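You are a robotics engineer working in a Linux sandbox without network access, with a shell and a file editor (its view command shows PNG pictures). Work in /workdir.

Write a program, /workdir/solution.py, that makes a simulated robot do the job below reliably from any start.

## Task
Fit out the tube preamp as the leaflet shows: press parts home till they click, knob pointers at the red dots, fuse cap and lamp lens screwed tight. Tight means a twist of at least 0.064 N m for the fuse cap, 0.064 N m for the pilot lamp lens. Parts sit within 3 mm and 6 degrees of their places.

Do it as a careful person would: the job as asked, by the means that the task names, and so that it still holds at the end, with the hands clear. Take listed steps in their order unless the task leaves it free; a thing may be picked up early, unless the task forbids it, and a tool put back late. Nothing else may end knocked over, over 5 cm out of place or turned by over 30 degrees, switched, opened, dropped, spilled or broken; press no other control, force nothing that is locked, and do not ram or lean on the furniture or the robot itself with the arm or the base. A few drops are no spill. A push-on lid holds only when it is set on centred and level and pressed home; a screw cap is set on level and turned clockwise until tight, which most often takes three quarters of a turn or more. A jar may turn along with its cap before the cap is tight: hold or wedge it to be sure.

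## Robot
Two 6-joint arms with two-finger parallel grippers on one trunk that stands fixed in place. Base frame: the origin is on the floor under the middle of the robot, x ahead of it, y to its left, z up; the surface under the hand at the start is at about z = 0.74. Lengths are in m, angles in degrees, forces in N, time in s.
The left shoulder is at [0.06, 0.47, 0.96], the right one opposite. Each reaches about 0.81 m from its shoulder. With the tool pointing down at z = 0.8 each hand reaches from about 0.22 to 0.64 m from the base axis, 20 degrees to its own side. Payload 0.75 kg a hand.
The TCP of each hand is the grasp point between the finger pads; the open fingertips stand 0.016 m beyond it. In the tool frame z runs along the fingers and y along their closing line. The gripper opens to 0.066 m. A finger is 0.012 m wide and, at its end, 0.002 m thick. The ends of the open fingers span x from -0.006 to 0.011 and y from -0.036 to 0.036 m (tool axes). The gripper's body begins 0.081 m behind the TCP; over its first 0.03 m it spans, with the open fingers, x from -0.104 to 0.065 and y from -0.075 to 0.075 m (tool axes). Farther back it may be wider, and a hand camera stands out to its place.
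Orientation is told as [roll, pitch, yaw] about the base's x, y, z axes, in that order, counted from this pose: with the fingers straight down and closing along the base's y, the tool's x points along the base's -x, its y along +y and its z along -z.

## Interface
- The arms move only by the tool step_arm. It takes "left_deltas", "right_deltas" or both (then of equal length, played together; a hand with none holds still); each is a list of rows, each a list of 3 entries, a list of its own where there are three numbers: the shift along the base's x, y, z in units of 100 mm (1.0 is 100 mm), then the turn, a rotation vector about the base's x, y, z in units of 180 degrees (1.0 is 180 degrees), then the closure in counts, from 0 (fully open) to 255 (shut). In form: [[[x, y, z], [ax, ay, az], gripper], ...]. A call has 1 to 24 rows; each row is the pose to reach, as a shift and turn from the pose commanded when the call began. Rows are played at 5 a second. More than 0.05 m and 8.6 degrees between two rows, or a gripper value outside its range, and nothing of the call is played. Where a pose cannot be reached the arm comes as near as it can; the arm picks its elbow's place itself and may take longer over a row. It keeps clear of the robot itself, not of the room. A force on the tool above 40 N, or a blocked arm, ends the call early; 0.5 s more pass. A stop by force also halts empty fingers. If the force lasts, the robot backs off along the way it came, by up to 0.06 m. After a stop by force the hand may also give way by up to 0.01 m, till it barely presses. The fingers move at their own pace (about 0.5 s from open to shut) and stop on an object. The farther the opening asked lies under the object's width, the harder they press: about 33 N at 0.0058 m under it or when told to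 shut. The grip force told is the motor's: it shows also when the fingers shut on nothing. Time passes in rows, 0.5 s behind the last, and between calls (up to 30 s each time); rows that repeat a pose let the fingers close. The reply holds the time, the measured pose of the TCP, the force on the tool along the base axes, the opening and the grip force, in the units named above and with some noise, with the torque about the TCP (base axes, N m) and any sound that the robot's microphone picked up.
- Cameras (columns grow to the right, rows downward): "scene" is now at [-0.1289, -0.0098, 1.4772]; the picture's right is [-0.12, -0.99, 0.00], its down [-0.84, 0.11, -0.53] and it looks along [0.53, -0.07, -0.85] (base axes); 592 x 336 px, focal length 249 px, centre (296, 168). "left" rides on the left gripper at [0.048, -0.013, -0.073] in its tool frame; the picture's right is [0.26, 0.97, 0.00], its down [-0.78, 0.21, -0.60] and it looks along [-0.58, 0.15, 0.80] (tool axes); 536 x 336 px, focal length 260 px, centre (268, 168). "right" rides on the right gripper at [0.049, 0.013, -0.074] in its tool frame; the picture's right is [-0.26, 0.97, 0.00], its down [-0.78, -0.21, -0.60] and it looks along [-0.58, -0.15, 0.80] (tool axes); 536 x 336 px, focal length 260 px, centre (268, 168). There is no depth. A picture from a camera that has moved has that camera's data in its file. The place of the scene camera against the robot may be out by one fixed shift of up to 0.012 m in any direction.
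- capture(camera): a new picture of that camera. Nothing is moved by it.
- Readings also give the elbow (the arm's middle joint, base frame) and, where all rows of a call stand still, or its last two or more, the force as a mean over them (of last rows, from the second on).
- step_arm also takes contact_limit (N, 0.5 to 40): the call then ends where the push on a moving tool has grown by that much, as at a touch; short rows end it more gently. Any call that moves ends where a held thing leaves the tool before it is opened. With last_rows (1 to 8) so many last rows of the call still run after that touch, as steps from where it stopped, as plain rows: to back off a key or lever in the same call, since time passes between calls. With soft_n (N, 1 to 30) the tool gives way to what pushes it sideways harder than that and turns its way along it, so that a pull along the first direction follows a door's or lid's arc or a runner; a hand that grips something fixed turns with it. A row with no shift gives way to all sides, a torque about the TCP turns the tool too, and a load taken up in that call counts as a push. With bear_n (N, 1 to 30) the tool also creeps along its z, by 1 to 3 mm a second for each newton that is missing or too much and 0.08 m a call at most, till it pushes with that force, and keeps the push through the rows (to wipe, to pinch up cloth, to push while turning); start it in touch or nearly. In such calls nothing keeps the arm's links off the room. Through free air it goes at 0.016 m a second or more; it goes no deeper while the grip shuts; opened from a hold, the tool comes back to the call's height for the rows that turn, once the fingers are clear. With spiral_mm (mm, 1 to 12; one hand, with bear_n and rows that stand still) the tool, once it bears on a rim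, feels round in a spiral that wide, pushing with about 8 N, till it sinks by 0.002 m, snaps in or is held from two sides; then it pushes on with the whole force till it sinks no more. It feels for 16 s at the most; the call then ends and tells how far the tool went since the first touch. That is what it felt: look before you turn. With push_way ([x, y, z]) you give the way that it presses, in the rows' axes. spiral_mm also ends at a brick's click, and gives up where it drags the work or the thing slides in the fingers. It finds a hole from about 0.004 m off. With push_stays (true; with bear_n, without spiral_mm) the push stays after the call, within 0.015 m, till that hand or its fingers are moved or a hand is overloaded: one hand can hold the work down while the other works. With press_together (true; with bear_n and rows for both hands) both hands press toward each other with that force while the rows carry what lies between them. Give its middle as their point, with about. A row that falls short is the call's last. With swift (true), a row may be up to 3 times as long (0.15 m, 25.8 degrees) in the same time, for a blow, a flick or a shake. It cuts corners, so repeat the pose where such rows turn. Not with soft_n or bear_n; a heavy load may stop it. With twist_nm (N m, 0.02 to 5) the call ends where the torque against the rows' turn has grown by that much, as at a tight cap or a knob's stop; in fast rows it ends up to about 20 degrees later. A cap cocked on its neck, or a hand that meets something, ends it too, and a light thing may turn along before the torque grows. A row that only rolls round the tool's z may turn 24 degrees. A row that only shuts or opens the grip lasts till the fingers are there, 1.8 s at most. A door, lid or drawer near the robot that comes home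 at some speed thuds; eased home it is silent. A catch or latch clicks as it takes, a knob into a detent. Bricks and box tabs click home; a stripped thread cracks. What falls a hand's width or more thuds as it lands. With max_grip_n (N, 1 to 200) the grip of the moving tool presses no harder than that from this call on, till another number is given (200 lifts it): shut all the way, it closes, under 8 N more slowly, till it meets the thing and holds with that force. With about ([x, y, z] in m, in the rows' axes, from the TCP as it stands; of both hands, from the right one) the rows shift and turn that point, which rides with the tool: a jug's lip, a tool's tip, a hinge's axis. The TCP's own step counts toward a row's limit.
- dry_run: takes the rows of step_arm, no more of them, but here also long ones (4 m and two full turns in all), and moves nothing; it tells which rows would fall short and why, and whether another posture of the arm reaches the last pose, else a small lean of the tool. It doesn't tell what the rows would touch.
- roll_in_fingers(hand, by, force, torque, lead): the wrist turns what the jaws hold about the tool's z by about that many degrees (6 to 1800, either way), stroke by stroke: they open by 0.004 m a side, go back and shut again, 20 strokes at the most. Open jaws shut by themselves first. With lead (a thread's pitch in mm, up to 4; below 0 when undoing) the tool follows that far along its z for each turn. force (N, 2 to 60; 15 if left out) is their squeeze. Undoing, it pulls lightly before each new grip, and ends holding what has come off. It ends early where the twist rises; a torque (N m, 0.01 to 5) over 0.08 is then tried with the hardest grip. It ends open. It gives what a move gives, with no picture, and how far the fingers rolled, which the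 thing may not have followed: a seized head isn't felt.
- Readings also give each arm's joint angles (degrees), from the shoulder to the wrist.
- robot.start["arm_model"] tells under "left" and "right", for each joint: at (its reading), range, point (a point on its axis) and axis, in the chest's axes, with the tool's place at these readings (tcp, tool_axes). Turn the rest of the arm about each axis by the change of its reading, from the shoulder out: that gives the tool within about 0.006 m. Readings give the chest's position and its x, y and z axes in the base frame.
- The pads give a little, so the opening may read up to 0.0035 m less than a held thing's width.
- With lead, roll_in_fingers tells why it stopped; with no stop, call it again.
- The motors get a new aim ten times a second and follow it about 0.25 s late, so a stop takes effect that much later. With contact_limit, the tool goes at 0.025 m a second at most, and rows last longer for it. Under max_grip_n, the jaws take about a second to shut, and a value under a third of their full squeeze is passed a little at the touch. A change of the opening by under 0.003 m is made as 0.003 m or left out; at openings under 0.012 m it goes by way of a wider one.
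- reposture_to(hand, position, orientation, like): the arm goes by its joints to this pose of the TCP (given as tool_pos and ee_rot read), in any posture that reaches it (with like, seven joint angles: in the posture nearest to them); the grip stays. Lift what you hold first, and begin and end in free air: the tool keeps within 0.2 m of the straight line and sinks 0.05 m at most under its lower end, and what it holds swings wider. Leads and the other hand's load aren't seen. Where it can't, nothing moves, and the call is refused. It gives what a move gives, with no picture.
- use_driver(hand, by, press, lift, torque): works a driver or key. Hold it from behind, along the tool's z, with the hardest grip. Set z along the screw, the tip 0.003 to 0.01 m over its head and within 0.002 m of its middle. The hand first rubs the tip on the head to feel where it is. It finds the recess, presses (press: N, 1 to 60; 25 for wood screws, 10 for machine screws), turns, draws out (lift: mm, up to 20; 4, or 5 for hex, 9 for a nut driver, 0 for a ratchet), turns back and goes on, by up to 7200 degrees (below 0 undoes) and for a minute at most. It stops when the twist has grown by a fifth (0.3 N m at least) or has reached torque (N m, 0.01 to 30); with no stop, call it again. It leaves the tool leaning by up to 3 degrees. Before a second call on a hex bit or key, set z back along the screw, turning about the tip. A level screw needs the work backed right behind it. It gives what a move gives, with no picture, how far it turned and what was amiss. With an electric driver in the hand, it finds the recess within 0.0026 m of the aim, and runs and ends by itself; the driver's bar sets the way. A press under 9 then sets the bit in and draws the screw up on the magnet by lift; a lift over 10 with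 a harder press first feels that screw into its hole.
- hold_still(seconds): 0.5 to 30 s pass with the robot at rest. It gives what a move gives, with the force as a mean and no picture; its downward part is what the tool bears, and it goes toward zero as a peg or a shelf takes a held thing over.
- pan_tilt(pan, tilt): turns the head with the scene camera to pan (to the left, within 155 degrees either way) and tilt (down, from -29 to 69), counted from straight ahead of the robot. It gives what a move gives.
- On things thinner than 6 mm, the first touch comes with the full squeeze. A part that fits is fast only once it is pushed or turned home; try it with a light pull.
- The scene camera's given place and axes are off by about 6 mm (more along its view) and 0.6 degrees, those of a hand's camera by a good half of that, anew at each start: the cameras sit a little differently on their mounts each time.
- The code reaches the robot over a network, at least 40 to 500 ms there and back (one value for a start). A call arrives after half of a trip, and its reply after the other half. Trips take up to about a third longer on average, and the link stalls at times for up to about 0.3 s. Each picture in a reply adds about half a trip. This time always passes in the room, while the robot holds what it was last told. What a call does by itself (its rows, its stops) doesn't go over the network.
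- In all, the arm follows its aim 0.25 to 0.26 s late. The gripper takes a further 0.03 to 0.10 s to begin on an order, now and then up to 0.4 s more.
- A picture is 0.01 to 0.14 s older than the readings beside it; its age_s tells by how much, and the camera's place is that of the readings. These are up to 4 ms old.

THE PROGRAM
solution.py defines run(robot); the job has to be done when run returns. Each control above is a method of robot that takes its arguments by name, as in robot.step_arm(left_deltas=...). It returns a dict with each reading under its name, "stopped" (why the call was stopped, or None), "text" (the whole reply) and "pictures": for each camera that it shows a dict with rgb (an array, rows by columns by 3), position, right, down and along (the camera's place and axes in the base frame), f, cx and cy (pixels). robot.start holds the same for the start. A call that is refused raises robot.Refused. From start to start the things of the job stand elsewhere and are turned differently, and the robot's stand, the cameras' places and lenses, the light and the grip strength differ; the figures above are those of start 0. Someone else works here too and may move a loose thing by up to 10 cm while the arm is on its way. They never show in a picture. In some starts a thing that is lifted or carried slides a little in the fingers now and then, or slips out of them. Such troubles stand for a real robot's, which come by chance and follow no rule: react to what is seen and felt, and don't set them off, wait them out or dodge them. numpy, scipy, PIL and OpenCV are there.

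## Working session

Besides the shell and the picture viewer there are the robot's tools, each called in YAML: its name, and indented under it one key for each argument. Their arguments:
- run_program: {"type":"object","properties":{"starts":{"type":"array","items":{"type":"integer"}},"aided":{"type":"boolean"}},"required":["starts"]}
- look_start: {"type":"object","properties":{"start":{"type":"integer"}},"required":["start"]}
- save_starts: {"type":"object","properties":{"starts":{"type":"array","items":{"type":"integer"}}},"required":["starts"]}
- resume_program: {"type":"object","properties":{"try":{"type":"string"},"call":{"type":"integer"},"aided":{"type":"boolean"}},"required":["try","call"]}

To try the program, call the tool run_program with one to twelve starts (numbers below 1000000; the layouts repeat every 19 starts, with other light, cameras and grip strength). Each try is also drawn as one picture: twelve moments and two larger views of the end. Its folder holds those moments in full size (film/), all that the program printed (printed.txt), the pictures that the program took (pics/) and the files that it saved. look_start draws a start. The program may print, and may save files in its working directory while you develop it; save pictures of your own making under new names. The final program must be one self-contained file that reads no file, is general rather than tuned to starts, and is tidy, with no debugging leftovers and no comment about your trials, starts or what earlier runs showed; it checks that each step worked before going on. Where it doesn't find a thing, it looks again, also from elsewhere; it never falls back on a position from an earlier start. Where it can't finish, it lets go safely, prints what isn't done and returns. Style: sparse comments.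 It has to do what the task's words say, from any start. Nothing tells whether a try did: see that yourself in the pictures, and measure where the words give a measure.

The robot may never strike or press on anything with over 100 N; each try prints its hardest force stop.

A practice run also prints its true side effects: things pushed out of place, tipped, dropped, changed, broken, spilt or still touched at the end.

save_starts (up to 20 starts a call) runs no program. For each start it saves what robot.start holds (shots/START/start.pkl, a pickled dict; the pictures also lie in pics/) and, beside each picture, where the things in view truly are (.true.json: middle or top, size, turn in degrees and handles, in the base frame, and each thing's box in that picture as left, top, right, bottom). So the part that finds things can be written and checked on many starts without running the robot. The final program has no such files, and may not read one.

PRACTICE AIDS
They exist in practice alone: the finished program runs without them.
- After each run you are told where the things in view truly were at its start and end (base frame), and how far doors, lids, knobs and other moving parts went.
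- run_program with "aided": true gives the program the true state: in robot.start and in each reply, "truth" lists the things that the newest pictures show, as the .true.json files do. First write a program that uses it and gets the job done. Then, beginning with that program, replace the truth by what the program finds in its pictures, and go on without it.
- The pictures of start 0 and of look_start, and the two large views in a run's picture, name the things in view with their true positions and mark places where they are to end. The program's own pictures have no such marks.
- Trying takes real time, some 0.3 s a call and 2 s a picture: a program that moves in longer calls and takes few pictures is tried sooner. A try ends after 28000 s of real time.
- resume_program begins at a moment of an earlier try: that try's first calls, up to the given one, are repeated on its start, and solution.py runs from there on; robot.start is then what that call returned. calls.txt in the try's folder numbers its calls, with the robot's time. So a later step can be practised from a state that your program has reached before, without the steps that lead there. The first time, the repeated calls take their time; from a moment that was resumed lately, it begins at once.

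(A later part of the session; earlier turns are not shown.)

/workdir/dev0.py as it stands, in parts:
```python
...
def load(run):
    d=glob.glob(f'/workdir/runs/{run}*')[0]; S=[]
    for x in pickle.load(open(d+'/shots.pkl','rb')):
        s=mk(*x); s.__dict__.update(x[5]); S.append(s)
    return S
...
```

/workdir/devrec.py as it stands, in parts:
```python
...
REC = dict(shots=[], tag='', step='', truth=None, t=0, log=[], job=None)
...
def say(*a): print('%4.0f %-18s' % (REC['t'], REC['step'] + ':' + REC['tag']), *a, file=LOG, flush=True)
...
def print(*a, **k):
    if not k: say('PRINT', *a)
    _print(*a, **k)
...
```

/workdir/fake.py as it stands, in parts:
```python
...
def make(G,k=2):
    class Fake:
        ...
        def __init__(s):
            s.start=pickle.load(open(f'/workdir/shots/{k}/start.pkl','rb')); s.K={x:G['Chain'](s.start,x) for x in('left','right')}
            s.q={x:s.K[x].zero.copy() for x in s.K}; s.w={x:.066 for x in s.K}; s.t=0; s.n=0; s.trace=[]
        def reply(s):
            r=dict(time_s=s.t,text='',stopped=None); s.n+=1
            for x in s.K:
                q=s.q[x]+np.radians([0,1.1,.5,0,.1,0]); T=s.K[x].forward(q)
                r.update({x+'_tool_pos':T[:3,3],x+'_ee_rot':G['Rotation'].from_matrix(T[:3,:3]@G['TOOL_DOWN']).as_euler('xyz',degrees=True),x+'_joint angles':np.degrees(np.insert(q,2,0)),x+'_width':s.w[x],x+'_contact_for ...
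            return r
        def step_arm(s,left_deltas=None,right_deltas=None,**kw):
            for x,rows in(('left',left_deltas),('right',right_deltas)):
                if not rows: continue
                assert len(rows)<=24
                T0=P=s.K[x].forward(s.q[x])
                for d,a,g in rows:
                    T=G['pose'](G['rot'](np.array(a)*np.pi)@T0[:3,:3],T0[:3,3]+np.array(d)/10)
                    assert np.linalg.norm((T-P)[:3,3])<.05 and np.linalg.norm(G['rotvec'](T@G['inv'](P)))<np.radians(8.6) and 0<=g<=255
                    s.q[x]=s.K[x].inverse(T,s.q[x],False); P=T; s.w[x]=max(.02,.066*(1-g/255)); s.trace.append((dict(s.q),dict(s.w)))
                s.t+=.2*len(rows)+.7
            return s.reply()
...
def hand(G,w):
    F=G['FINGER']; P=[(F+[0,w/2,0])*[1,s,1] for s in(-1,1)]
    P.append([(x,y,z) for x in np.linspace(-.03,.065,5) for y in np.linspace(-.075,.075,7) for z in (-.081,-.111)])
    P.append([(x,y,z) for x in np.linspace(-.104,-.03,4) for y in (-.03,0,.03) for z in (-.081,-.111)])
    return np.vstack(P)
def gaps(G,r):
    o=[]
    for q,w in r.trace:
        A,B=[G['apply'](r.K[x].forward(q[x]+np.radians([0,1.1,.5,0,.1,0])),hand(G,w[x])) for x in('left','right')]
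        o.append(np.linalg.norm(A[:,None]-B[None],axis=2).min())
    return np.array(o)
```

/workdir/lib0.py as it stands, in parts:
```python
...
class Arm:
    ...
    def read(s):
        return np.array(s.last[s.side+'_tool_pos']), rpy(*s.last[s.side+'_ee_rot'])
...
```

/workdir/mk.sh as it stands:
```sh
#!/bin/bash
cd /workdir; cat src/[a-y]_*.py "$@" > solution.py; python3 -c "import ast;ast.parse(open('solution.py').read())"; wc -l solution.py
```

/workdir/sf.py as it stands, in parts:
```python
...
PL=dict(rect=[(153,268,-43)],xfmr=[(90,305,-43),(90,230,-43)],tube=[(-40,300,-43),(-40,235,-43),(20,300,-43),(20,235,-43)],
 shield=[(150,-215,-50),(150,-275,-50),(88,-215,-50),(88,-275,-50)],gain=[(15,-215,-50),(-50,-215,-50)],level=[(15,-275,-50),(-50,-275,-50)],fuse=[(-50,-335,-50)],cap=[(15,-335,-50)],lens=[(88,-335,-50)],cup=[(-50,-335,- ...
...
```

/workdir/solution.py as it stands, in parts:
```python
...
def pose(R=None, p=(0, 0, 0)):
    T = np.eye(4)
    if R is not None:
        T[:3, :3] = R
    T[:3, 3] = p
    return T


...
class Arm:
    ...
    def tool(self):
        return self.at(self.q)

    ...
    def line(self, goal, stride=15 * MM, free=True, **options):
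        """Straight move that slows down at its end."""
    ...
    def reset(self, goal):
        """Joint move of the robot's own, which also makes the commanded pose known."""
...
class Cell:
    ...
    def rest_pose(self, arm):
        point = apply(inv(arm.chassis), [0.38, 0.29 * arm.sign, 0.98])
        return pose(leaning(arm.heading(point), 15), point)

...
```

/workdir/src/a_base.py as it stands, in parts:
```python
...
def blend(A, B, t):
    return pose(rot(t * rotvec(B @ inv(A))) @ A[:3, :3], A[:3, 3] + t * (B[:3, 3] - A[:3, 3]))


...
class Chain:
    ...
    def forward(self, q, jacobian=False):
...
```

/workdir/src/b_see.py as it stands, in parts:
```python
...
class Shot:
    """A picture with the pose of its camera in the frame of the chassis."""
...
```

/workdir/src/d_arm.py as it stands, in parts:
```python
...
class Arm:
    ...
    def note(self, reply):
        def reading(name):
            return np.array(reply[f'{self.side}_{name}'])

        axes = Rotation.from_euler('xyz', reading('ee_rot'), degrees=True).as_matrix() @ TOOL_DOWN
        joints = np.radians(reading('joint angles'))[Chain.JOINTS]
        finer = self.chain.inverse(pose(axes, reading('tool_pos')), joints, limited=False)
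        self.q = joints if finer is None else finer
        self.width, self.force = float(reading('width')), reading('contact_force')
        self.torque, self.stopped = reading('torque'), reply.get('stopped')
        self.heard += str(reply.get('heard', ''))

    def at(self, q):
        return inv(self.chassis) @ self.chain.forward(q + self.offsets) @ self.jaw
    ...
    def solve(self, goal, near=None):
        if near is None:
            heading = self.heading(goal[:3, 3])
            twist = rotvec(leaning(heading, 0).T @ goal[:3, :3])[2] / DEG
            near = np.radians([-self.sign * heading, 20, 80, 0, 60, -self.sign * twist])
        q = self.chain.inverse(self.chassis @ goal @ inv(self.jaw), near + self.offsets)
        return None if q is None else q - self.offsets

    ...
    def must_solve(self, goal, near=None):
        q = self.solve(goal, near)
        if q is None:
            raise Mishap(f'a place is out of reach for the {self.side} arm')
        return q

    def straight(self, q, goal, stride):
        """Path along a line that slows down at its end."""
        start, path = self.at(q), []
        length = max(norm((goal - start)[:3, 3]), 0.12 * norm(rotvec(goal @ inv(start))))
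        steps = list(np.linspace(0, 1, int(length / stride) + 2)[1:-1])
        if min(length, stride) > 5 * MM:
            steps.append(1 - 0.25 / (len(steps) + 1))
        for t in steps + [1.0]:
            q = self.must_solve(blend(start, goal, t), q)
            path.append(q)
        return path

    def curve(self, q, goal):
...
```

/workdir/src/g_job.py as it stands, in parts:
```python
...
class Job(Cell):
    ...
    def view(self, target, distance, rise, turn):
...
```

```bash
cd /workdir && ./mk.sh devrec.py && cat > tf.py <<'E'
import fake,sys,numpy as np,os
from sf import PL
os.makedirs('/tmp/tf',exist_ok=True); src=open('solution.py').read(); os.chdir('/tmp/tf')
G={}; exec(compile(src,'solution.py','exec'),G); pose=G['pose']
NM=dict(zip('xfmr rect tube shield fuse cap lens gain level'.split(),G['KINDS']))
def survey(s):
    for a in s.arms:
        a.chassis=s.rough=pose(None,(.535,.05,.802)); a.reset(s.rest_pose(a))
    s.parts=[G['Part'](NM[n],pose(None,np.array(p)/1000)) for n in NM for p in PL[n]]
    for a in s.arms:
        s.use(a)
        for target, distance, rise, turn in G['STOCK_VIEWS']: s.view(np.array(target)/1000*[1,a.sign,1],distance/1000,rise,turn); print(s.tool[:3,3])
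J=G['Job']; J.survey=survey; G['dump']=lambda:0
J.look=lambda s:None; J.locate=lambda s,p:0
def see(s): s.load.pose=s.tool@s.held; return s.load.pose
J.see_load=see; J.inspect=lambda s,p,seat: seat.pose
def bear(a,f): a.line(G['raised'](a.tool,-.011)); a.astray=True
G['Arm'].bear=bear
r=fake.make(G,2); n=[0]
st=r.step_arm
def step_arm(**k):
    o=st(**k)
    if 'twist_nm' in k:
        n[0]+=1
        if n[0]%4 in(3,0): o['stopped']='tw'
    return o
r.step_arm=step_arm
G['run'](r); print(r.t,r.n)
g=fake.gaps(G,r); print('gap',g.min())
E
sed -i "s/F=G\['FINGER'\];/F=G['FINGER'].reshape(-1,3);/" fake.py; time python3 tf.py 2>&1 | tail -30; grep -c . /tmp/tf/log.txt; grep "move\|relay\|PRINT" /tmp/tf/log.txt | cut -c1-140 | head -40
```

```text
1381 solution.py
Mishap: the tube shield could not be held over its place

During handling of the above exception, another exception occurred:

Traceback (most recent call last):
  File "solution.py", line 1379, in run
    try: _run(robot)
         ~~~~^^^^^^^
  File "solution.py", line 1327, in run
    job.fit(seat)
    ~~~~~~~^^^^^^
  File "solution.py", line 1318, in fit
    self.take_stock(self.arm)
    ~~~~~~~~~~~~~~~^^^^^^^^^^
  File "solution.py", line 1046, in take_stock
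    for score, T in search(shots, kind, poses, missing(kind) + 2)]
                    ~~~~~~^^^^^^^^^^^^^^^^^^^^^^^^^^^^^^^^^^^^^^^
  File "solution.py", line 472, in search
    poses = poses[np.argsort(-likeness(shots, kind, poses))[:400 * most]]
                              ~~~~~~~~^^^^^^^^^^^^^^^^^^^^
  File "solution.py", line 427, in likeness
    total, seen = np.sum([tint_scores(shot, kind, poses) for shot in shots], 0)
                          ~~~~~~~~~~~^^^^^^^^^^^^^^^^^^^
  File "solution.py", line 415, in tint_scores
    axis, way = poses[:, None, :3, 2], shot.camera[:3, 3] - poses[:, None, :3, 3]
                                       ^^^^^^^^^^^
AttributeError: 'NoneType' object has no attribute 'camera'

1721.0999999999967 1393
gap 0.13527328437136876
276
  36 rectifier RECTIFIER: move left [150 271   6] h-50 t32 [ 59 -19  50] h-50 t32
  65 rectifier RECTIFIER: move left [150 271   6] h-50 t32 [ 59 -19  50] h-50 t32
  95 rectifier RECTIFIER: move left [150 271   6] h-50 t32 [ 59 -19  50] h-50 t32
 125 rectifier RECTIFIER: move left [150 271   6] h-50 t32 [ 59 -19  50] h-50 t32
 155 rectifier RECTIFIER: move left [150 271   6] h-50 t32 [ 59 -19  50] h-50 t32
 184 rectifier RECTIFIER: move left [150 271   6] h-50 t32 [ 59 -19  50] h-50 t32
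 214 rectifier RECTIFIER: move left [150 271   6] h-50 t32 [ 59 -19  50] h-50 t32
 244 rectifier RECTIFIER: move left [150 271   6] h-50 t32 [ 59 -19  50] h-50 t32
 274 rectifier RECTIFIER:at PRINT GAVE UP no rectifier could be fitted at RECTIFIER
 274 transformer INPUT2: move left [ 88 306  -4] h-30 t20 [60 51 40] h-30 t20
 304 transformer INPUT2: move left [ 88 306  -4] h-30 t20 [60 51 40] h-30 t20
 333 transformer INPUT2: move left [ 88 306  -4] h-30 t20 [60 51 40] h-30 t20
 362 transformer INPUT2: move left [ 88 306  -4] h-30 t20 [60 51 40] h-30 t20
 391 transformer INPUT2: move left [ 88 306  -4] h-30 t20 [60 51 40] h-30 t20
 420 transformer INPUT2: move left [ 88 306  -4] h-30 t20 [60 51 40] h-30 t20
 450 transformer INPUT2: move left [ 88 306  -4] h-30 t20 [60 51 40] h-30 t20
 479 transformer INPUT2: move left [ 88 306  -4] h-30 t20 [60 51 40] h-30 t20
 508 transformer INPUT2:at PRINT GAVE UP no input transformer could be fitted at INPUT 2
 508 transformer INPUT1: move left [ 88 231  -4] h-20 t12 [ 60 116  40] h-20 t12
 536 transformer INPUT1: move left [ 88 231  -4] h-20 t12 [ 60 116  40] h-20 t12
 564 transformer INPUT1: move left [ 88 231  -4] h-20 t12 [ 60 116  40] h-20 t12
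 592 transformer INPUT1: move left [ 88 231  -4] h-20 t12 [ 60 116  40] h-20 t12
 620 transformer INPUT1: move left [ 88 231  -4] h-20 t12 [ 60 116  40] h-20 t12
 648 transformer INPUT1: move left [ 88 231  -4] h-20 t12 [ 60 116  40] h-20 t12
 676 transformer INPUT1: move left [ 88 231  -4] h-20 t12 [ 60 116  40] h-20 t12
 704 transformer INPUT1: move left [ 88 231  -4] h-20 t12 [ 60 116  40] h-20 t12
 732 transformer INPUT1:at PRINT GAVE UP no input transformer could be fitted at INPUT 1
 732 tube V4:           move left [-43 301  -8] h-20 t20 [  0 -20  36] h-43 t20
 761 tube V4:           move left [-43 301  -8] h-20 t20 [  0 -20  36] h-43 t20
 790 tube V4:           move left [-43 301  -8] h-20 t20 [  0 -20  36] h-43 t20
 818 tube V4:           move left [-43 301  -8] h-20 t20 [  0 -20  36] h-43 t20
 847 tube V4:           move left [-43 301  -8] h-20 t20 [  0 -20  36] h-43 t20
 876 tube V4:           move left [-43 301  -8] h-20 t20 [  0 -20  36] h-43 t20
 904 tube V4:           move left [-43 301  -8] h-20 t20 [  0 -20  36] h-43 t20
 933 tube V4:           move left [-43 301  -8] h-20 t20 [  0 -20  36] h-43 t20
 961 tube V4:at         PRINT GAVE UP no small tube could be fitted at V4
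 961 tube V3:           move left [-42 236  -8] h-20 t12 [ 1 29 36] h-39 t12
 990 tube V3:           move left [-42 236  -8] h-20 t12 [ 1 29 36] h-39 t12
1019 tube V3:           move left [-42 236  -8] h-20 t12 [ 1 29 36] h-39 t12
1048 tube V3:           move left [-42 236  -8] h-20 t12 [ 1 29 36] h-39 t12
real	0m56.022s
user	0m55.889s
sys	0m0.079s
```

```bash
cd /workdir && python3 - <<'E'
s=open('fake.py').read()
s=s.replace("s.t=0; s.n=0; s.trace=[]","s.t=0; s.n=0; s.trace=[]; s.m={x:s.q[x].copy() for x in s.K}\n        def settle(s,x): s.m[x]=np.clip(s.m[x],s.q[x]-G['SAG']-G['PLAY'],s.q[x]-G['SAG']+G['PLAY'])")
s=s.replace("q=s.q[x]+np.radians([0,1.1,.5,0,.1,0]); T=s.K[x].forward(q)","s.settle(x); q=s.m[x]; T=s.K[x].forward(q)").replace("P=T; s.w[x]","s.settle(x); P=T; s.w[x]")
open('fake.py','w').write(s)
E
time python3 tf.py 2>&1 | tail -12; grep -c . /tmp/tf/log.txt; grep "PRINT" /tmp/tf/log.txt | cut -c1-140 | head; grep "lens" /tmp/tf/log.txt | cut -c1-170
```

```text
    job.travel(job.rest_pose(job.arm))
    ~~~~~~~~~~^^^^^^^^^^^^^^^^^^^^^^^^
  File "solution.py", line 985, in travel
    up = arm.straight(arm.q, arm.lifted(arm.tool, height), 20 * MM)
  File "solution.py", line 641, in straight
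    q = self.must_solve(blend(start, goal, t), q)
  File "solution.py", line 630, in must_solve
    raise Mishap(f'a place is out of reach for the {self.side} arm')
Mishap: a place is out of reach for the left arm

79.39999999999999 41
gap 0.24061898659319225
66
  79 rectifier RECTIFIER:press PRINT RECTIFIER: a place is out of reach for the left arm
  79 rectifier RECTIFIER:press PRINT GAVE UP a place is out of reach for the left arm
  79 transformer INPUT2:pre PRINT INPUT 2: a place is out of reach for the left arm
  79 transformer INPUT2:pre PRINT GAVE UP a place is out of reach for the left arm
  79 transformer INPUT1:pre PRINT INPUT 1: a place is out of reach for the left arm
  79 transformer INPUT1:pre PRINT GAVE UP a place is out of reach for the left arm
  79 tube V4:pre        PRINT V4: a place is out of reach for the left arm
  79 tube V4:pre        PRINT GAVE UP a place is out of reach for the left arm
  79 tube V3:pre        PRINT V3: a place is out of reach for the left arm
  79 tube V3:pre        PRINT GAVE UP a place is out of reach for the left arm
  79 lens POWER:        PRINT POWER: a place is out of reach for the left arm
  79 lens POWER:        PRINT GAVE UP a place is out of reach for the left arm
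real	0m30.268s
user	0m30.013s
sys	0m0.138s
```

```bash
cd /workdir && python3 - <<'E'
p='src/d_arm.py'; s=open(p).read()
s=s.replace('''        for t in steps + [1.0]:
            q = self.must_solve(blend(start, goal, t), q)
            path.append(q)
        return path
''','''        for t in steps:
            between = self.solve(blend(start, goal, t), q)
            if between is not None:
                q = between
                path.append(q)
        return path + [self.must_solve(goal, q)]
''')
open(p,'w').write(s)
E
sed -i "s/^G\['Arm'\].bear=bear/G['Arm'].bear=bear; G['Arm'].push=lambda a,f,p:False/" tf.py; ./mk.sh devrec.py; time python3 tf.py 2>&1 | tail -12; grep -c . /tmp/tf/log.txt; grep "PRINT" /tmp/tf/log.txt | cut -c1-140 | head; grep "lens" /tmp/tf/log.txt | cut -c1-170
```

```text
1383 solution.py
[-0.1  0.3  0.1]
[-0.1  0.2  0.1]
[-0.0  0.4  0.1]
[0.0 0.3 0.1]
[-0.1 -0.3  0.1]
[-0.0 -0.3  0.1]
[-0.1 -0.2  0.1]
[ 0.0 -0.3  0.1]
end at 1064 s
1063.7999999999952 673
gap 0.08513578559266786
141
 633 lens POWER:        move right [  87 -335  -30] h20 t8 [-58 -84  24] h91 t8
 642 lens POWER:at      grasp error [-0.0 -0.0  0.7]
 644 lens POWER:at      width 20.0
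 658 lens POWER:hover   hover error [0.0 0.0 0.7 0.0 0.0 0.0]
 659 lens POWER:down    entered [-0.0  0.0  3.7] F [0 0 0]
 663 lens POWER:screw   stroke -90 wound 0.18 [0 0 0] [0 0 0] w 20.0 [-1.8  0.7 -2.3]
 682 lens POWER:screw   stroke -90 wound 0.15 [0 0 0] [0 0 0] w 20.0 [-0.0 -0.0 -4.0]
 698 lens POWER:screw   stroke -90 wound 0.00 [0 0 0] [0 0 0] w 20.0 [-0.0 -0.0 -4.0]
 716 lens POWER:screw   stroke -90 wound 0.00 [0 0 0] [0 0 0] w 20.0 [-0.0 -0.0 -4.0]
real	0m44.433s
user	0m44.288s
sys	0m0.173s
```

run_program:
  starts: [2,5]
  aided: true

```text
start 2: the program ran to its end; ended at 8 s after 4 calls; force stops 0; side effects: none; picture: runs/013_start2/film.png
truly, at the start (base frame, m): preamp chassis middle [0.529, 0.05, 0.808], turned -90.0 degrees; small vacuum tube middle [0.489, 0.35, 0.788], turned -90.0 degrees; tube shield middle [0.679, -0.165, 0.783], turned -90.0 degrees; small vacuum tube middle [0.489, 0.285, 0.788], turned -90.0 degrees; tube shield middle [0.679, -0.225, 0.783], turned -90.0 degrees; small vacuum tube middle [0.549, 0.35, 0.788], turned -90.0 degrees; tube shield middle [0.617, -0.165, 0.783], turned -90.0 degrees; small vacuum tube middle [0.549, 0.285, 0.788], turned -90.0 degrees; tube shield middle [0.617, -0.225, 0.783], turned -90.0 degrees; input transformer middle [0.619, 0.355, 0.788], turned -90.0 degrees; input transformer middle [0.619, 0.28, 0.788], turned -90.0 degrees; large rectifier tube middle [0.682, 0.318, 0.8], turned -90.0 degrees; gain knob middle [0.544, -0.165, 0.761], turned -90.0 degrees; level knob middle [0.544, -0.225, 0.761], turned -90.0 degrees; gain knob middle [0.479, -0.165, 0.761], turned -90.0 degrees; level knob middle [0.479, -0.225, 0.761], turned -90.0 degrees
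truly, at the end (base frame, m): preamp chassis middle [0.529, 0.05, 0.808], turned -90.0 degrees; ceramic fuse middle [0.479, -0.285, 0.768], turned -90.0 degrees; small vacuum tube middle [0.489, 0.35, 0.788], turned -90.0 degrees; tube shield middle [0.679, -0.165, 0.783], turned -90.0 degrees; small vacuum tube middle [0.489, 0.285, 0.788], turned -90.0 degrees; tube shield middle [0.679, -0.225, 0.783], turned -90.0 degrees; small vacuum tube middle [0.549, 0.35, 0.788], turned -90.0 degrees; tube shield middle [0.617, -0.165, 0.783], turned -90.0 degrees; tube shield middle [0.617, -0.225, 0.783], turned -90.0 degrees; large rectifier tube middle [0.682, 0.318, 0.8], turned -90.0 degrees; gain knob middle [0.544, -0.165, 0.761], turned -90.0 degrees; level knob middle [0.544, -0.225, 0.761], turned -90.0 degrees; gain knob middle [0.479, -0.165, 0.761], turned -90.0 degrees; level knob middle [0.479, -0.225, 0.761], turned -90.0 degrees; fuse cap middle [0.544, -0.285, 0.764], turned -90.0 degrees; pilot lamp lens middle [0.617, -0.285, 0.762], turned -90.0 degrees
Traceback (most recent call last):
  File "solution.py", line 1381, in run
    try: _run(robot)
         ~~~~^^^^^^^
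  File "solution.py", line 1326, in run
    job.survey()
    ~~~~~~~~~~^^
  File "solution.py", line 834, in survey
    shots[arm].append(arm.look())
                      ~~~~~~~~^^
  File "solution.py", line 1350, in look
    s = _look(self); j = REC['job']
  File "solution.py", line 723, in look
    self.note(reply)
    ~~~~~~~~~^^^^^^^
  File "solution.py", line 1355, in note
    _note(self, reply); REC['t'] = reply['time_s']
    ~~~~~^^^^^^^^^^^^^
  File "solution.py", line 555, in note
    axes = Rotation.from_euler('xyz', reading('ee_rot'), degrees=True).as_matrix() @ TOOL_DOWN
                                      ~~~~~~~^^^^^^^^^^
  File "solution.py", line 553, in reading
    return np.array(reply[f'{self.side}_{name}'])
                    ~~~~~^^^^^^^^^^^^^^^^^^^^^^^
KeyError: 'left_ee_rot'

start 5: the program ran to its end; ended at 9 s after 4 calls; force stops 0; side effects: none; picture: runs/013_start5/film.png
truly, at the start (base frame, m): preamp chassis middle [0.529, 0.05, 0.808], turned -90.0 degrees; small vacuum tube middle [0.489, 0.35, 0.788], turned -90.0 degrees; tube shield middle [0.679, -0.165, 0.783], turned -90.0 degrees; small vacuum tube middle [0.489, 0.285, 0.788], turned -90.0 degrees; tube shield middle [0.679, -0.225, 0.783], turned -90.0 degrees; small vacuum tube middle [0.549, 0.35, 0.788], turned -90.0 degrees; tube shield middle [0.617, -0.165, 0.783], turned -90.0 degrees; small vacuum tube middle [0.549, 0.285, 0.788], turned -90.0 degrees; tube shield middle [0.617, -0.225, 0.783], turned -90.0 degrees; input transformer middle [0.619, 0.355, 0.788], turned -90.0 degrees; input transformer middle [0.619, 0.28, 0.788], turned -90.0 degrees; large rectifier tube middle [0.682, 0.318, 0.8], turned -90.0 degrees; gain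 knob middle [0.544, -0.165, 0.761], turned -90.0 degrees; level knob middle [0.544, -0.225, 0.761], turned -90.0 degrees; gain knob middle [0.479, -0.165, 0.761], turned -90.0 degrees; level knob middle [0.479, -0.225, 0.761], turned -90.0 degrees
truly, at the end (base frame, m): preamp chassis middle [0.529, 0.05, 0.808], turned -90.0 degrees; ceramic fuse middle [0.479, -0.285, 0.768], turned -90.0 degrees; small vacuum tube middle [0.489, 0.35, 0.788], turned -90.0 degrees; tube shield middle [0.679, -0.165, 0.783], turned -90.0 degrees; small vacuum tube middle [0.489, 0.285, 0.788], turned -90.0 degrees; tube shield middle [0.679, -0.225, 0.783], turned -90.0 degrees; small vacuum tube middle [0.549, 0.35, 0.788], turned -90.0 degrees; tube shield middle [0.617, -0.165, 0.783], turned -90.0 degrees; small vacuum tube middle [0.549, 0.285, 0.788], turned -90.0 degrees; tube shield middle [0.617, -0.225, 0.783], turned -90.0 degrees; input transformer middle [0.619, 0.355, 0.788], turned -90.0 degrees; input transformer middle [0.619, 0.28, 0.788], turned -90.0 degrees; gain knob middle [0.544, -0.165, 0.761], turned -90.0 degrees; level knob middle [0.544, -0.225, 0.761], turned -90.0 degrees; gain knob middle [0.479, -0.165, 0.761], turned -90.0 degrees; level knob middle [0.479, -0.225, 0.761], turned -90.0 degrees
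Traceback (most recent call last):
  File "solution.py", line 1381, in run
    try: _run(robot)
         ~~~~^^^^^^^
  File "solution.py", line 1326, in run
    job.survey()
    ~~~~~~~~~~^^
  File "solution.py", line 834, in survey
    shots[arm].append(arm.look())
                      ~~~~~~~~^^
  File "solution.py", line 1350, in look
    s = _look(self); j = REC['job']
  File "solution.py", line 723, in look
    self.note(reply)
    ~~~~~~~~~^^^^^^^
  File "solution.py", line 1355, in note
    _note(self, reply); REC['t'] = reply['time_s']
    ~~~~~^^^^^^^^^^^^^
  File "solution.py", line 555, in note
    axes = Rotation.from_euler('xyz', reading('ee_rot'), degrees=True).as_matrix() @ TOOL_DOWN
                                      ~~~~~~~^^^^^^^^^^
  File "solution.py", line 553, in reading
    return np.array(reply[f'{self.side}_{name}'])
                    ~~~~~^^^^^^^^^^^^^^^^^^^^^^^
KeyError: 'left_ee_rot'
```

```bash
cd /workdir && python3 - <<'E'
p='src/d_arm.py'; s=open(p).read()
s=s.replace('''        self.note(reply)
        shot = Shot(reply''','''        self.heard += str(reply.get('heard', ''))
        REC['truth'] = reply.get('truth'); reply.get('heard') and say('   >> capture heard', reply['heard'])  #dev
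        shot = Shot(reply''')
open(p,'w').write(s)
E
./mk.sh devrec.py
```

```text
1384 solution.py
```

run_program:
  starts: [2,5]
  aided: true

```text
start 2: the program ran to its end; ended at 1784 s after 1101 calls; force stops 3, the hardest at 41 N; side effects: none; picture: runs/014_start2/film.png
truly, at the start (base frame, m): preamp chassis middle [0.529, 0.05, 0.808], turned -90.0 degrees; small vacuum tube middle [0.489, 0.35, 0.788], turned -90.0 degrees; tube shield middle [0.679, -0.165, 0.783], turned -90.0 degrees; small vacuum tube middle [0.489, 0.285, 0.788], turned -90.0 degrees; tube shield middle [0.679, -0.225, 0.783], turned -90.0 degrees; small vacuum tube middle [0.549, 0.35, 0.788], turned -90.0 degrees; tube shield middle [0.617, -0.165, 0.783], turned -90.0 degrees; small vacuum tube middle [0.549, 0.285, 0.788], turned -90.0 degrees; tube shield middle [0.617, -0.225, 0.783], turned -90.0 degrees; input transformer middle [0.619, 0.355, 0.788], turned -90.0 degrees; input transformer middle [0.619, 0.28, 0.788], turned -90.0 degrees; large rectifier tube middle [0.682, 0.318, 0.8], turned -90.0 degrees; gain knob middle [0.544, -0.165, 0.761], turned -90.0 degrees; level knob middle [0.544, -0.225, 0.761], turned -90.0 degrees; gain knob middle [0.479, -0.165, 0.761], turned -90.0 degrees; level knob middle [0.479, -0.225, 0.761], turned -90.0 degrees
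truly, at the end (base frame, m): preamp chassis middle [0.529, 0.05, 0.808], turned -90.0 degrees; tube shield middle [0.348, -0.003, 0.771], turned -85.0 degrees; small vacuum tube middle [0.529, -0.017, 0.812], turned 79.0 degrees; tube shield middle [0.458, 0.23, 0.765], turned -91.0 degrees; small vacuum tube middle [0.475, 0.036, 0.812], turned -158.0 degrees; tube shield middle [0.559, 0.126, 0.815], turned 0.0 degrees; small vacuum tube middle [0.5, 0.029, 0.812], turned -159.0 degrees; tube shield middle [0.555, -0.002, 0.825], turned -67.0 degrees; input transformer middle [0.591, 0.1, 0.833], turned -93.0 degrees; input transformer middle [0.591, 0.165, 0.833], turned -91.0 degrees; large rectifier tube middle [0.541, 0.051, 0.817], turned -104.0 degrees; gain knob middle [0.544, -0.165, 0.761], turned -90.0 degrees; level knob middle [0.544, -0.225, 0.761], turned -90.0 degrees; gain knob middle [0.479, -0.165, 0.761], turned -90.0 degrees; fuse cap middle [0.544, -0.285, 0.764], turned -90.0 degrees; tube preamp work board middle [0.574, 0.05, 0.753], turned -90.0 degrees
ube stands where no hand can take it
V3: a small tube is no longer where it was
V3: a small tube is no longer where it was
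V3: a small tube is no longer where it was
GAVE UP no small tube could be fitted at V3
GAVE UP no small tube could be fitted at V2
GAVE UP no small tube could be fitted at V1
V2: a place is out of reach for the left arm
V2: a tube shield is no longer where it was
V2: the tube shield could not be held over its place
Traceback (most recent call last):
  File "solution.py", line 1315, in fit
    self.relay(part, seat)
    ~~~~~~~~~~^^^^^^^^^^^^
  File "solution.py", line 1177, in relay
    self.set_down(goal, move[1])
    ~~~~~~~~~~~~~^^^^^^^^^^^^^^^
  File "solution.py", line 1157, in set_down
    self.hold_at(raised(goal, 5 * MM), put)
    ~~~~~~~~~~~~^^^^^^^^^^^^^^^^^^^^^^^^^^^
  File "solution.py", line 1149, in hold_at
    raise Mishap(f'the {kind.name} could not be held over its place')
<run_path>.Mishap: the tube shield could not be held over its place

During handling of the above exception, another exception occurred:

Traceback (most recent call last):
  File "solution.py", line 1382, in run
    try: _run(robot)
         ~~~~^^^^^^^
  File "solution.py", line 1330, in run
    job.fit(seat)
    ~~~~~~~^^^^^^
  File "solution.py", line 1321, in fit
    self.take_stock(self.arm)
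    ~~~~~~~~~~~~~~~^^^^^^^^^^
  File "solution.py", line 1040, in take_stock
    shots = [self.view(MM * np.array(target) * [1, arm.sign, 1], distance * MM, rise, turn)
             ~~~~~~~~~^^^^^^^^^^^^^^^^^^^^^^^^^^^^^^^^^^^^^^^^^^^^^^^^^^^^^^^^^^^^^^^^^^^^^
  File "solution.py", line 1021, in view
    self.travel(arm.lifted(goal, 0))
    ~~~~~~~~~~~^^^^^^^^^^^^^^^^^^^^^
  File "solution.py", line 994, in travel
    if not arm.follow(up + across + down):
           ~~~~~~~~~~^^^^^^^^^^^^^^^^^^^^
  File "solution.py", line 620, in follow
    done = self.send(self.bridge(aims), **options)
  File "solution.py", line 1361, in send
    q0 = self.q; r = _send(self, aims, **o)
                     ~~~~~^^^^^^^^^^^^^^^^^
  File "solution.py", line 596, in send
    self.note(self.robot.step_arm(**{self.side + '_deltas': rows}, **options))
              ~~~~~~~~~~~~~~~~~~~^^^^^^^^^^^^^^^^^^^^^^^^^^^^^^^^^^^^^^^^^^^^
Refused: row 1 steps farther than a row can; nothing moved

start 5: the program did not end by itself; ended at 1071 s after 602 calls; force stops 2, the hardest at 42 N; side effects: none; picture: runs/014_start5/film.png
truly, at the start (base frame, m): preamp chassis middle [0.529, 0.05, 0.808], turned -90.0 degrees; small vacuum tube middle [0.489, 0.35, 0.788], turned -90.0 degrees; tube shield middle [0.679, -0.165, 0.783], turned -90.0 degrees; small vacuum tube middle [0.489, 0.285, 0.788], turned -90.0 degrees; tube shield middle [0.679, -0.225, 0.783], turned -90.0 degrees; small vacuum tube middle [0.549, 0.35, 0.788], turned -90.0 degrees; tube shield middle [0.617, -0.165, 0.783], turned -90.0 degrees; small vacuum tube middle [0.549, 0.285, 0.788], turned -90.0 degrees; tube shield middle [0.617, -0.225, 0.783], turned -90.0 degrees; input transformer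 middle [0.619, 0.355, 0.788], turned -90.0 degrees; input transformer middle [0.619, 0.28, 0.788], turned -90.0 degrees; large rectifier tube middle [0.682, 0.318, 0.8], turned -90.0 degrees; gain knob middle [0.544, -0.165, 0.761], turned -90.0 degrees; level knob middle [0.544, -0.225, 0.761], turned -90.0 degrees; gain knob middle [0.479, -0.165, 0.761], turned -90.0 degrees; level knob middle [0.479, -0.225, 0.761], turned -90.0 degrees
truly, at the end (base frame, m): preamp chassis middle [0.529, 0.05, 0.808], turned -90.0 degrees; small vacuum tube middle [0.559, -0.013, 0.812], turned -72.0 degrees; tube shield middle [0.679, -0.165, 0.783], turned -90.0 degrees; small vacuum tube middle [0.506, 0.088, 0.812], turned -159.0 degrees; tube shield middle [0.679, -0.225, 0.783], turned -90.0 degrees; small vacuum tube middle [0.547, 0.004, 0.812], turned -72.0 degrees; tube shield middle [0.617, -0.165, 0.783], turned -90.0 degrees; small vacuum tube middle [0.489, 0.035, 0.812], turned -125.0 degrees; tube shield middle [0.617, -0.225, 0.783], turned -90.0 degrees; input transformer middle [0.591, 0.1, 0.833], turned -97.0 degrees; input transformer middle [0.75, 0.123, 0.758], turned -172.0 degrees; large rectifier tube middle [0.576, 0.05, 0.822], turned 79.0 degrees; gain knob middle [0.544, -0.165, 0.761], turned -90.0 degrees; level knob middle [0.544, -0.225, 0.761], turned -90.0 degrees; gain knob middle [0.479, -0.165, 0.761], turned -90.0 degrees; level knob middle [0.479, -0.225, 0.761], turned -90.0 degrees
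INPUT 1: the arm met something on its way
V4: a place is out of reach for the left arm
V4: a place is out of reach for the left arm
V4: a place is out of reach for the left arm
V4: a place is out of reach for the left arm
V4: a small tube is no longer where it was
GAVE UP no small tube could be fitted at V4
GAVE UP a small tube stands where no hand can take it
V2: a small tube is no longer where it was
GAVE UP no small tube could be fitted at V2
```

```bash
cd /workdir; cut -c1-230 runs/014_start2/log.txt | head -75
```

```text
  99 rectifier RECTIFIER: move left [149 271   6] h-50 t32 [ 59 -19  50] h-50 t32
 103 rectifier RECTIFIER:pre locate 0.45 0.68 [1.3 0.2 0.0] yaw 0 | err [-0.1  0.1  0.0] yaw 0 tilt 0
 108 rectifier RECTIFIER:at locate 0.54 0.60 [ 1.5 -0.8  0.0] yaw 0 | err [ 1.4 -0.7  0.0] yaw 0 tilt 0
 108 rectifier RECTIFIER:at grasp error [-1.6  1.3 -0.1]
 116 rectifier RECTIFIER:at locate 0.55 0.69 [ 0.1 -0.4  0.0] yaw 0 | err [ 1.5 -1.2  0.0] yaw 0 tilt 0
 116 rectifier RECTIFIER:at grasp error [ 0.3  0.9 -1.4]
 118 rectifier RECTIFIER:at width 28.2
 123 rectifier RECTIFIER:high load 0.44 0.75 moved [-0.1 -0.0  2.9  0.5  2.9  0.0] bias [0.0 0.0 0.0] | err [ 0.7 -0.8  1.4] yaw -5 tilt 1
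 128 rectifier RECTIFIER:hover load 0.42 0.64 moved [ 1.8 -0.1  0.5 -0.0 -3.1  0.0] bias [0.0 0.0 0.0] | err [-0.2 -0.6 -0.3] yaw -5 tilt 2
 128 rectifier RECTIFIER:hover hover error [ 0.1 -1.1 -6.2 -2.2 -1.8 -0.0]
 132 rectifier RECTIFIER:hover load 0.44 0.59 moved [-0.1  0.0  0.1 -0.1  0.2  0.0] bias [0.0 0.0 0.0] | err [-0.0 -1.0  0.3] yaw -5 tilt 1
 132 rectifier RECTIFIER:hover hover error [-0.3  0.1 -1.7  0.1  0.4 -0.1]
 150 rectifier RECTIFIER:down    >> the left tool went since the first touch: [0.0, 0.0001, -0.0015]
 150 rectifier RECTIFIER:down load 0.42 0.62 moved [-1.3 -0.2 -1.2 -0.1  0.2  0.0] bias [0.0 0.0 0.0] | err [ 0.7 -1.4 -0.5] yaw -5 tilt 1
 150 rectifier RECTIFIER:down entered [ 2.3 -2.4  0.5] F [-16.0  11.9  12.7]
 156 rectifier RECTIFIER:high load 0.46 0.77 moved [ 1.7  0.3 -1.8  0.2 -2.4 -0.0] bias [0.0 0.0 0.0] | err [-0.6  0.2  0.1] yaw -5 tilt 1
 160 rectifier RECTIFIER:hover load 0.45 0.78 moved [ 0.1  0.1  0.1  0.2  0.6 -0.0] bias [0.0 0.0 0.0] | err [-0.6 -0.0  0.6] yaw -5 tilt 2
 160 rectifier RECTIFIER:hover hover error [-0.9  0.4  0.6  0.5  0.4  0.0]
 178 rectifier RECTIFIER:down    >> the left tool went since the first touch: [-0.0019, 0.0012, -0.0014]
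 178 rectifier RECTIFIER:down load 0.41 0.64 moved [-0.8 -0.1 -0.7 -0.2  0.7  0.0] bias [0.0 0.0 0.0] | err [ 0.8 -1.0 -0.5] yaw -4 tilt 1
 178 rectifier RECTIFIER:down entered [ 0.7 -0.8  0.5] F [ 20.1 -16.2   7.9]
 185 rectifier RECTIFIER:after inspect 0.42 0.78 [-0.2  0.0  2.6  0.4  0.4  0.0] | err [ 0.1 -0.2  1.6] yaw -4 tilt 0
 198 rectifier RECTIFIER:press push 8 [-1.1  1.1 -6.1] [-11.6  10.9   7.5]
 199 rectifier RECTIFIER:press push 16 [-2.9  3.0 -6.3] [-11.8  11.2  20.1]
 200 rectifier RECTIFIER:press push 23 [-5.3  5.4 -7.1] [-14.9  13.0  27.6]
 202 rectifier RECTIFIER:press    >> stopped in row 3 (left hand): the force on the tool passed its limit at 41 N (the readings are from after the stop);=
 202 rectifier RECTIFIER:press push 29 [-5.9  4.8 -6.6] [ 12.9 -10.5   3.4]
 205 transformer INPUT2: move left [ 89 306  -4] h-30 t20 [60 51 40] h-30 t20
 209 transformer INPUT2:pre locate 0.57 0.61 [-0.5  0.2  0.0] yaw 0 | err [ 0.6 -0.4  0.5] yaw 0 tilt 0
 215 transformer INPUT2:at locate 0.56 0.52 [-0.8  0.7  0.0] yaw 0 | err [-0.2  0.2  0.5] yaw 0 tilt 0
 215 transformer INPUT2:at grasp error [ 0.8 -0.7 -0.3]
 217 transformer INPUT2:at width 34.7
 222 transformer INPUT2:high load 0.40 0.71 moved [-3.5  0.3  0.2  0.1 -0.9 -0.0] bias [0.0 0.0 0.0] | err [ 2.5 -0.9  0.2] yaw 0 tilt 0
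 226 transformer INPUT2:hover load 0.41 0.69 moved [-0.1 -0.0  0.1  0.1  0.1 -0.0] bias [0.0 0.0 0.0] | err [ 2.2 -1.4  0.1] yaw 0 tilt 1
 226 transformer INPUT2:hover hover error [-0.0 -0.3 -0.4  0.2  0.3 -0.1]
 243 transformer INPUT2:down    >> the left tool went since the first touch: [0.0039, -0.0019, -0.0082] / stopped in row 2 (left hand): sank;=
 243 transformer INPUT2:down load 0.44 0.65 moved [-3.5  0.1 -2.1  0.1  7.6  0.0] bias [0.0 0.0 0.0] | err [ 2.8 -1.3 -0.3] yaw -2 tilt 7
 243 transformer INPUT2:down entered [ 3.0 -1.9  1.3] F [ 1.3 -0.7  3.8]
 247 transformer INPUT2:high load 0.51 0.65 moved [ 0.1  0.0 -0.1  0.1 -0.1  0.0] bias [0.0 0.0 0.0] | err [ 2.2 -1.6 -0.1] yaw -3 tilt 1
 253 transformer INPUT2:hover load 0.51 0.73 moved [-0.0  0.1  0.0 -0.0  0.0 -0.0] bias [0.0 0.0 0.0] | err [ 2.7 -1.4 -0.5] yaw -3 tilt 1
 253 transformer INPUT2:hover hover error [-0.4 -0.5 -2.0 -0.1  0.3  0.3]
 269 transformer INPUT2:down    >> the left tool went since the first touch: [0.0007, -0.0004, -0.0024] / heard: snap / stopped in row 2 (left hand): sank;=
 269 transformer INPUT2:down load 0.52 0.73 moved [-0.1 -0.1 -1.7 -0.2  0.8  0.0] bias [0.0 0.0 0.0] | err [ 3.8 -1.8 -0.2] yaw -3 tilt 0
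 269 transformer INPUT2:down entered [ 4.2 -2.1  0.3] F [ 3.4 -2.1  3.8]
 273 transformer INPUT2:after inspect 0.52 0.75 [-0.2 -0.3  1.3  0.6  0.6  0.0] | err [ 0.1 -0.6  0.8] yaw -3 tilt 0
 273 transformer INPUT1: move left [ 89 231  -4] h-40 t12 [ 61 116  40] h-40 t12
 277 transformer INPUT1:pre locate 0.55 0.56 [ 0.6 -0.5  0.0] yaw 0 | err [ 0.9 -0.8  0.5] yaw 0 tilt 0
 285 transformer INPUT1:at locate 0.46 0.52 [ 0.6 -0.5  0.0] yaw 0 | err [ 1.5 -1.3  0.5] yaw 0 tilt 0
 285 transformer INPUT1:at grasp error [-0.2  0.5  0.0]
 286 transformer INPUT1:at width 34.7
 291 transformer INPUT1:high load 0.37 0.65 moved [ 0.0  0.2 -0.7  0.2 -0.5  0.0] bias [0.0 0.0 0.0] | err [ 1.0 -1.5  0.6] yaw 0 tilt 0
 294 transformer INPUT1:hover load 0.40 0.65 moved [ 0.0  0.0 -0.0  0.0  0.1 -0.0] bias [0.0 0.0 0.0] | err [ 0.6 -1.0  0.8] yaw 0 tilt 1
 294 transformer INPUT1:hover hover error [-0.4  0.0 -0.7  0.1  0.0  0.2]
 313 transformer INPUT1:down    >> the left tool went since the first touch: [-0.0014, 0.0006, -0.0008]
 313 transformer INPUT1:down load 0.44 0.69 moved [ 0.1  0.1 -1.3 -0.1 -0.4  0.0] bias [0.0 0.0 0.0] | err [ 0.7 -0.4  0.2] yaw 4 tilt 3
 313 transformer INPUT1:down entered [ 1.2 -1.2  1.7] F [ 23.4 -14.2   6.3]
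 319 transformer INPUT1:after inspect 0.61 0.78 [-0.4 -0.4  2.5  0.5  0.6  0.0] | err [-0.1 -0.6  1.0] yaw 1 tilt 0
 328 transformer INPUT1:press push 8 [-0.9 -1.6  1.8] [-4.1  2.3 12.8]
 330 transformer INPUT1:press    >> heard: snap
 330 transformer INPUT1:press push 16 [-0.7 -1.6  0.7] [15.0 -8.5 24.5]
 333 tube V4:           move left [-42 300  -8] h-20 t20 [  0 -20  36] h-44 t20
 338 tube V4:pre        locate 0.44 0.76 [1.3 0.5 0.0] yaw 0 | err [ 1.4 -0.2  0.0] yaw 0 tilt 0
 344 tube V4:at         locate 0.40 0.42 [-4.5  1.3  0.0] yaw 0 | err [-3.0  1.1  0.0] yaw 0 tilt 0
 344 tube V4:at         grasp error [ 4.2 -1.3 -0.6]
 351 tube V4:at         locate 0.43 0.52 [ 4.2 -1.1 -7.0] yaw 0 | err [ 1.1  0.0 -7.0] yaw 0 tilt 0
 351 tube V4:at         grasp error [-4.4  1.4  7.4]
 358 tube V4:at         locate 0.39 0.70 [ 2.7 -0.8  0.0] yaw 0 | err [ 3.8 -0.8 -7.0] yaw 0 tilt 0
 358 tube V4:at         grasp error [-2.5  1.3 -0.6]
 360 tube V4:           move left [-39 300 -15] h-20 t20 [  0 -20  36] h-44 t20
 364 tube V4:pre        locate 0.39 0.48 [3.4 0.6 0.0] yaw 0 | err [ 7.2 -0.1 -7.0] yaw 0 tilt 0
 368 tube V4:at         locate 0.37 0.55 [-3.1  0.2  0.0] yaw 0 | err [ 4.1  0.1 -7.0] yaw 0 tilt 0
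 368 tube V4:at         grasp error [ 2.7 -0.4  1.0]
 374 tube V4:at         locate 0.41 0.67 [-0.2 -0.8  0.0] yaw 0 | err [ 3.9 -0.7 -7.0] yaw 0 tilt 0
 374 tube V4:at         grasp error [0.6 1.0 1.2]
 376 tube V4:at         width 18.9
```

```bash
cd /workdir && cut -c1-200 runs/014_start2/log.txt | sed -n 76,135p | cut -c6- | sed 's/bias \[0.0 0.0 0.0\]//; s/  */ /g'; grep -c "bias \[0.0 0.0 0.0\]" runs/014_start2/log.txt;  grep -c "bias" runs/014_start2/log.txt
```

```text
tube V4:high load 0.29 0.60 moved [-0.3 0.9 -1.7 0.2 -4.5 -0.0] | err [ 3.3 -2.7 -6.3] yaw -23 tilt 1
tube V4:hover load 0.30 0.47 moved [ 6.1 0.0 4.4 0.2 -7.4 -0.0] | err [ 0.1 0.0 -12.4] yaw -22 tilt 4
tube V4:hover hover error [-0.0 -0.7 -3.2 -2.7 -6.8 -0.3]
tube V4:hover PRINT V4: a place is out of reach for the left arm
tube V4: move left [-43 236 -8] h-20 t20 [ 0 -20 36] h-44 t20
tube V4:pre locate 0.44 0.79 [ 2.1 -0.0 0.0] yaw 0 | err [ 1.4 -0.1 0.0] yaw 0 tilt 0
tube V4:at locate 0.41 0.36 [-2.1 0.3 -7.0] yaw 0 | err [-0.7 0.2 -7.0] yaw 0 tilt 0
tube V4:at grasp error [ 2.5 -0.0 8.1]
tube V4:at locate 0.45 0.58 [ 3.4 -0.6 0.0] yaw 0 | err [ 2.7 -0.3 -7.0] yaw 0 tilt 0
tube V4:at grasp error [-4.0 0.5 0.1]
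tube V4:at locate 0.41 0.61 [ 1.0 -0.0 0.0] yaw 0 | err [ 3.7 -0.4 -7.0] yaw 0 tilt 0
tube V4:at grasp error [-1.3 -0.5 0.0]
tube V4:at width 19.2
tube V4:high load 0.30 0.56 moved [-0.1 0.3 0.2 0.0 2.6 0.0] | err [ 2.6 -1.8 -8.6] yaw -23 tilt 1
tube V4:hover load 0.30 0.69 moved [-0.1 -0.1 0.2 0.2 -1.6 -0.0] | err [ 3.4 -2.3 -8.2] yaw -24 tilt 2
tube V4:hover hover error [ -1.9 -1.3 -10.2 0.0 -0.6 -0.1]
tube V4:hover load 0.27 0.60 moved [ -0.9 -0.1 -4.4 0.0 -15.7 -0.0] | err [ 3.4 -3.7 -2.4] yaw -24 tilt 1
tube V4:hover hover error [ 6.9 -3.7 1.6 -5.6 -14.4 -0.7]
tube V4:hover PRINT V4: a place is out of reach for the left arm
tube V4: move left [ 18 299 -8] h-10 t20 [ 0 -20 36] h-44 t20
tube V4:pre locate 0.44 0.79 [0.5 1.0 0.0] yaw 0 | err [ 1.4 -0.1 0.0] yaw 0 tilt 0
tube V4:at locate 0.45 0.61 [-6.0 0.8 0.0] yaw 0 | err [-4.6 0.7 0.0] yaw 0 tilt 0
tube V4:at grasp error [ 5.8 -1.3 -1.0]
tube V4:at locate 0.42 0.55 [ 5.2 -0.7 -7.0] yaw 0 | err [ 0.6 0.0 -7.0] yaw 0 tilt 0
tube V4:at grasp error [-4.7 0.5 6.8]
tube V4:at locate 0.40 0.64 [3.9 0.6 0.0] yaw 0 | err [ 4.5 0.6 -7.0] yaw 0 tilt 0
tube V4:at grasp error [-4.0 -0.9 0.1]
tube V4: move left [ 22 301 -15] h-10 t20 [ 0 -20 36] h-44 t20
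tube V4:pre locate 0.40 0.48 [ 3.1 -1.8 0.0] yaw 0 | err [ 7.6 -1.2 -7.0] yaw 0 tilt 0
tube V4:at locate 0.39 0.33 [2.2 0.2 0.0] yaw 0 | err [ 9.8 -1.0 -7.0] yaw 0 tilt 0
tube V4:at grasp error [-1.6 -0.6 0.5]
tube V4:at width 18.0
tube V4:high load 0.31 0.39 moved [ 0.3 0.1 2.0 -0.3 -14.5 0.0] | err [ 12.2 -12.2 -10.7] yaw -71 tilt 4
tube V4:hover PRINT V4: a place is out of reach for the left arm
tube V4: move left [ 19 235 -8] h-20 t20 [ 0 -20 36] h-44 t20
tube V4:pre locate 0.42 0.73 [0.5 0.7 0.0] yaw 0 | err [ 1.6 -0.6 0.0] yaw 0 tilt 0
tube V4:at locate 0.39 0.58 [-0.2 0.5 -7.0] yaw 0 | err [ 1.4 -0.1 -7.0] yaw 0 tilt 0
tube V4:at grasp error [ 0.5 -0.7 6.8]
tube V4:at locate 0.44 0.58 [ 1.8 -0.4 0.0] yaw 0 | err [ 3.2 -0.5 -7.0] yaw 0 tilt 0
tube V4:at grasp error [-1.9 1.0 -0.4]
tube V4:at locate 0.42 0.61 [1.3 0.1 0.0] yaw 0 | err [ 4.5 -0.4 -7.0] yaw 0 tilt 0
tube V4:at grasp error [-1.7 0.3 -0.4]
tube V4:at width 19.2
tube V4:high load 0.27 0.53 moved [-2.1 0.3 -1.7 0.0 -3.9 -0.0] | err [ 3.9 -3.8 -5.2] yaw -23 tilt 1
tube V4:hover load 0.36 0.31 moved [-7.7 -0.0 -4.7 -0.1 17.3 -0.0] | err [ 6.4 -7.0 -1.4] yaw -24 tilt 4
tube V4:hover hover error [-3.8 1.8 3.9 6.3 16.4 -0.8]
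tube V4:hover load 0.30 0.44 moved [-5.6 -0.1 2.4 0.0 18.3 0.0] | err [ 12.5 -11.2 -0.4] yaw -24 tilt 14
tube V4:hover hover error [-2.9 -1.0 -0.9 6.9 17.0 -2.8]
tube V4:hover load 0.23 0.56 moved [ 0.6 -0.2 0.9 -0.0 -5.6 0.0] | err [11.7 -9.8 4.6] yaw -24 tilt 32
tube V4:hover hover error [-0.5 -7.2 1.7 -1.5 -5.2 0.1]
tube V4:hover load 0.27 0.44 moved [ 0.5 -0.1 0.3 -0.1 -6.0 0.0] | err [11.1 -9.8 4.4] yaw -24 tilt 27
tube V4:hover hover error [ 1.4 -4.5 2.5 -1.6 -6.0 0.2]
tube V4:hover PRINT V4: the small tube could not be held over its place
tube V4: move left [ 0 -21 43] h-40 t20 [ 0 -20 36] h-44 t20
tube V4:pre locate 0.27 0.45 [16.8 3.8 -8.8] yaw -24 
tube V4: PRINT GAVE UP a small tube stands where no hand can take it
tube V3: move left [ 0 -25 49] h-50 t20 [ 0 30 36] h-40 t20
tube V3:pre locate 0.27 0.46 [-11.7 13.0 -14.5] yaw -22 | err [15.4 2.2 10.8] yaw -24 tilt 81
tube V3: move left [-13 -11 34] h-40 t28 [-1 30 35] h-40 t28
tube V3:pre locate 0.33 0.48 [-13.5 0.2 0.0] yaw -22 | err [ 1.8 2.3 10.8] yaw -24 tilt 81
42
46
```

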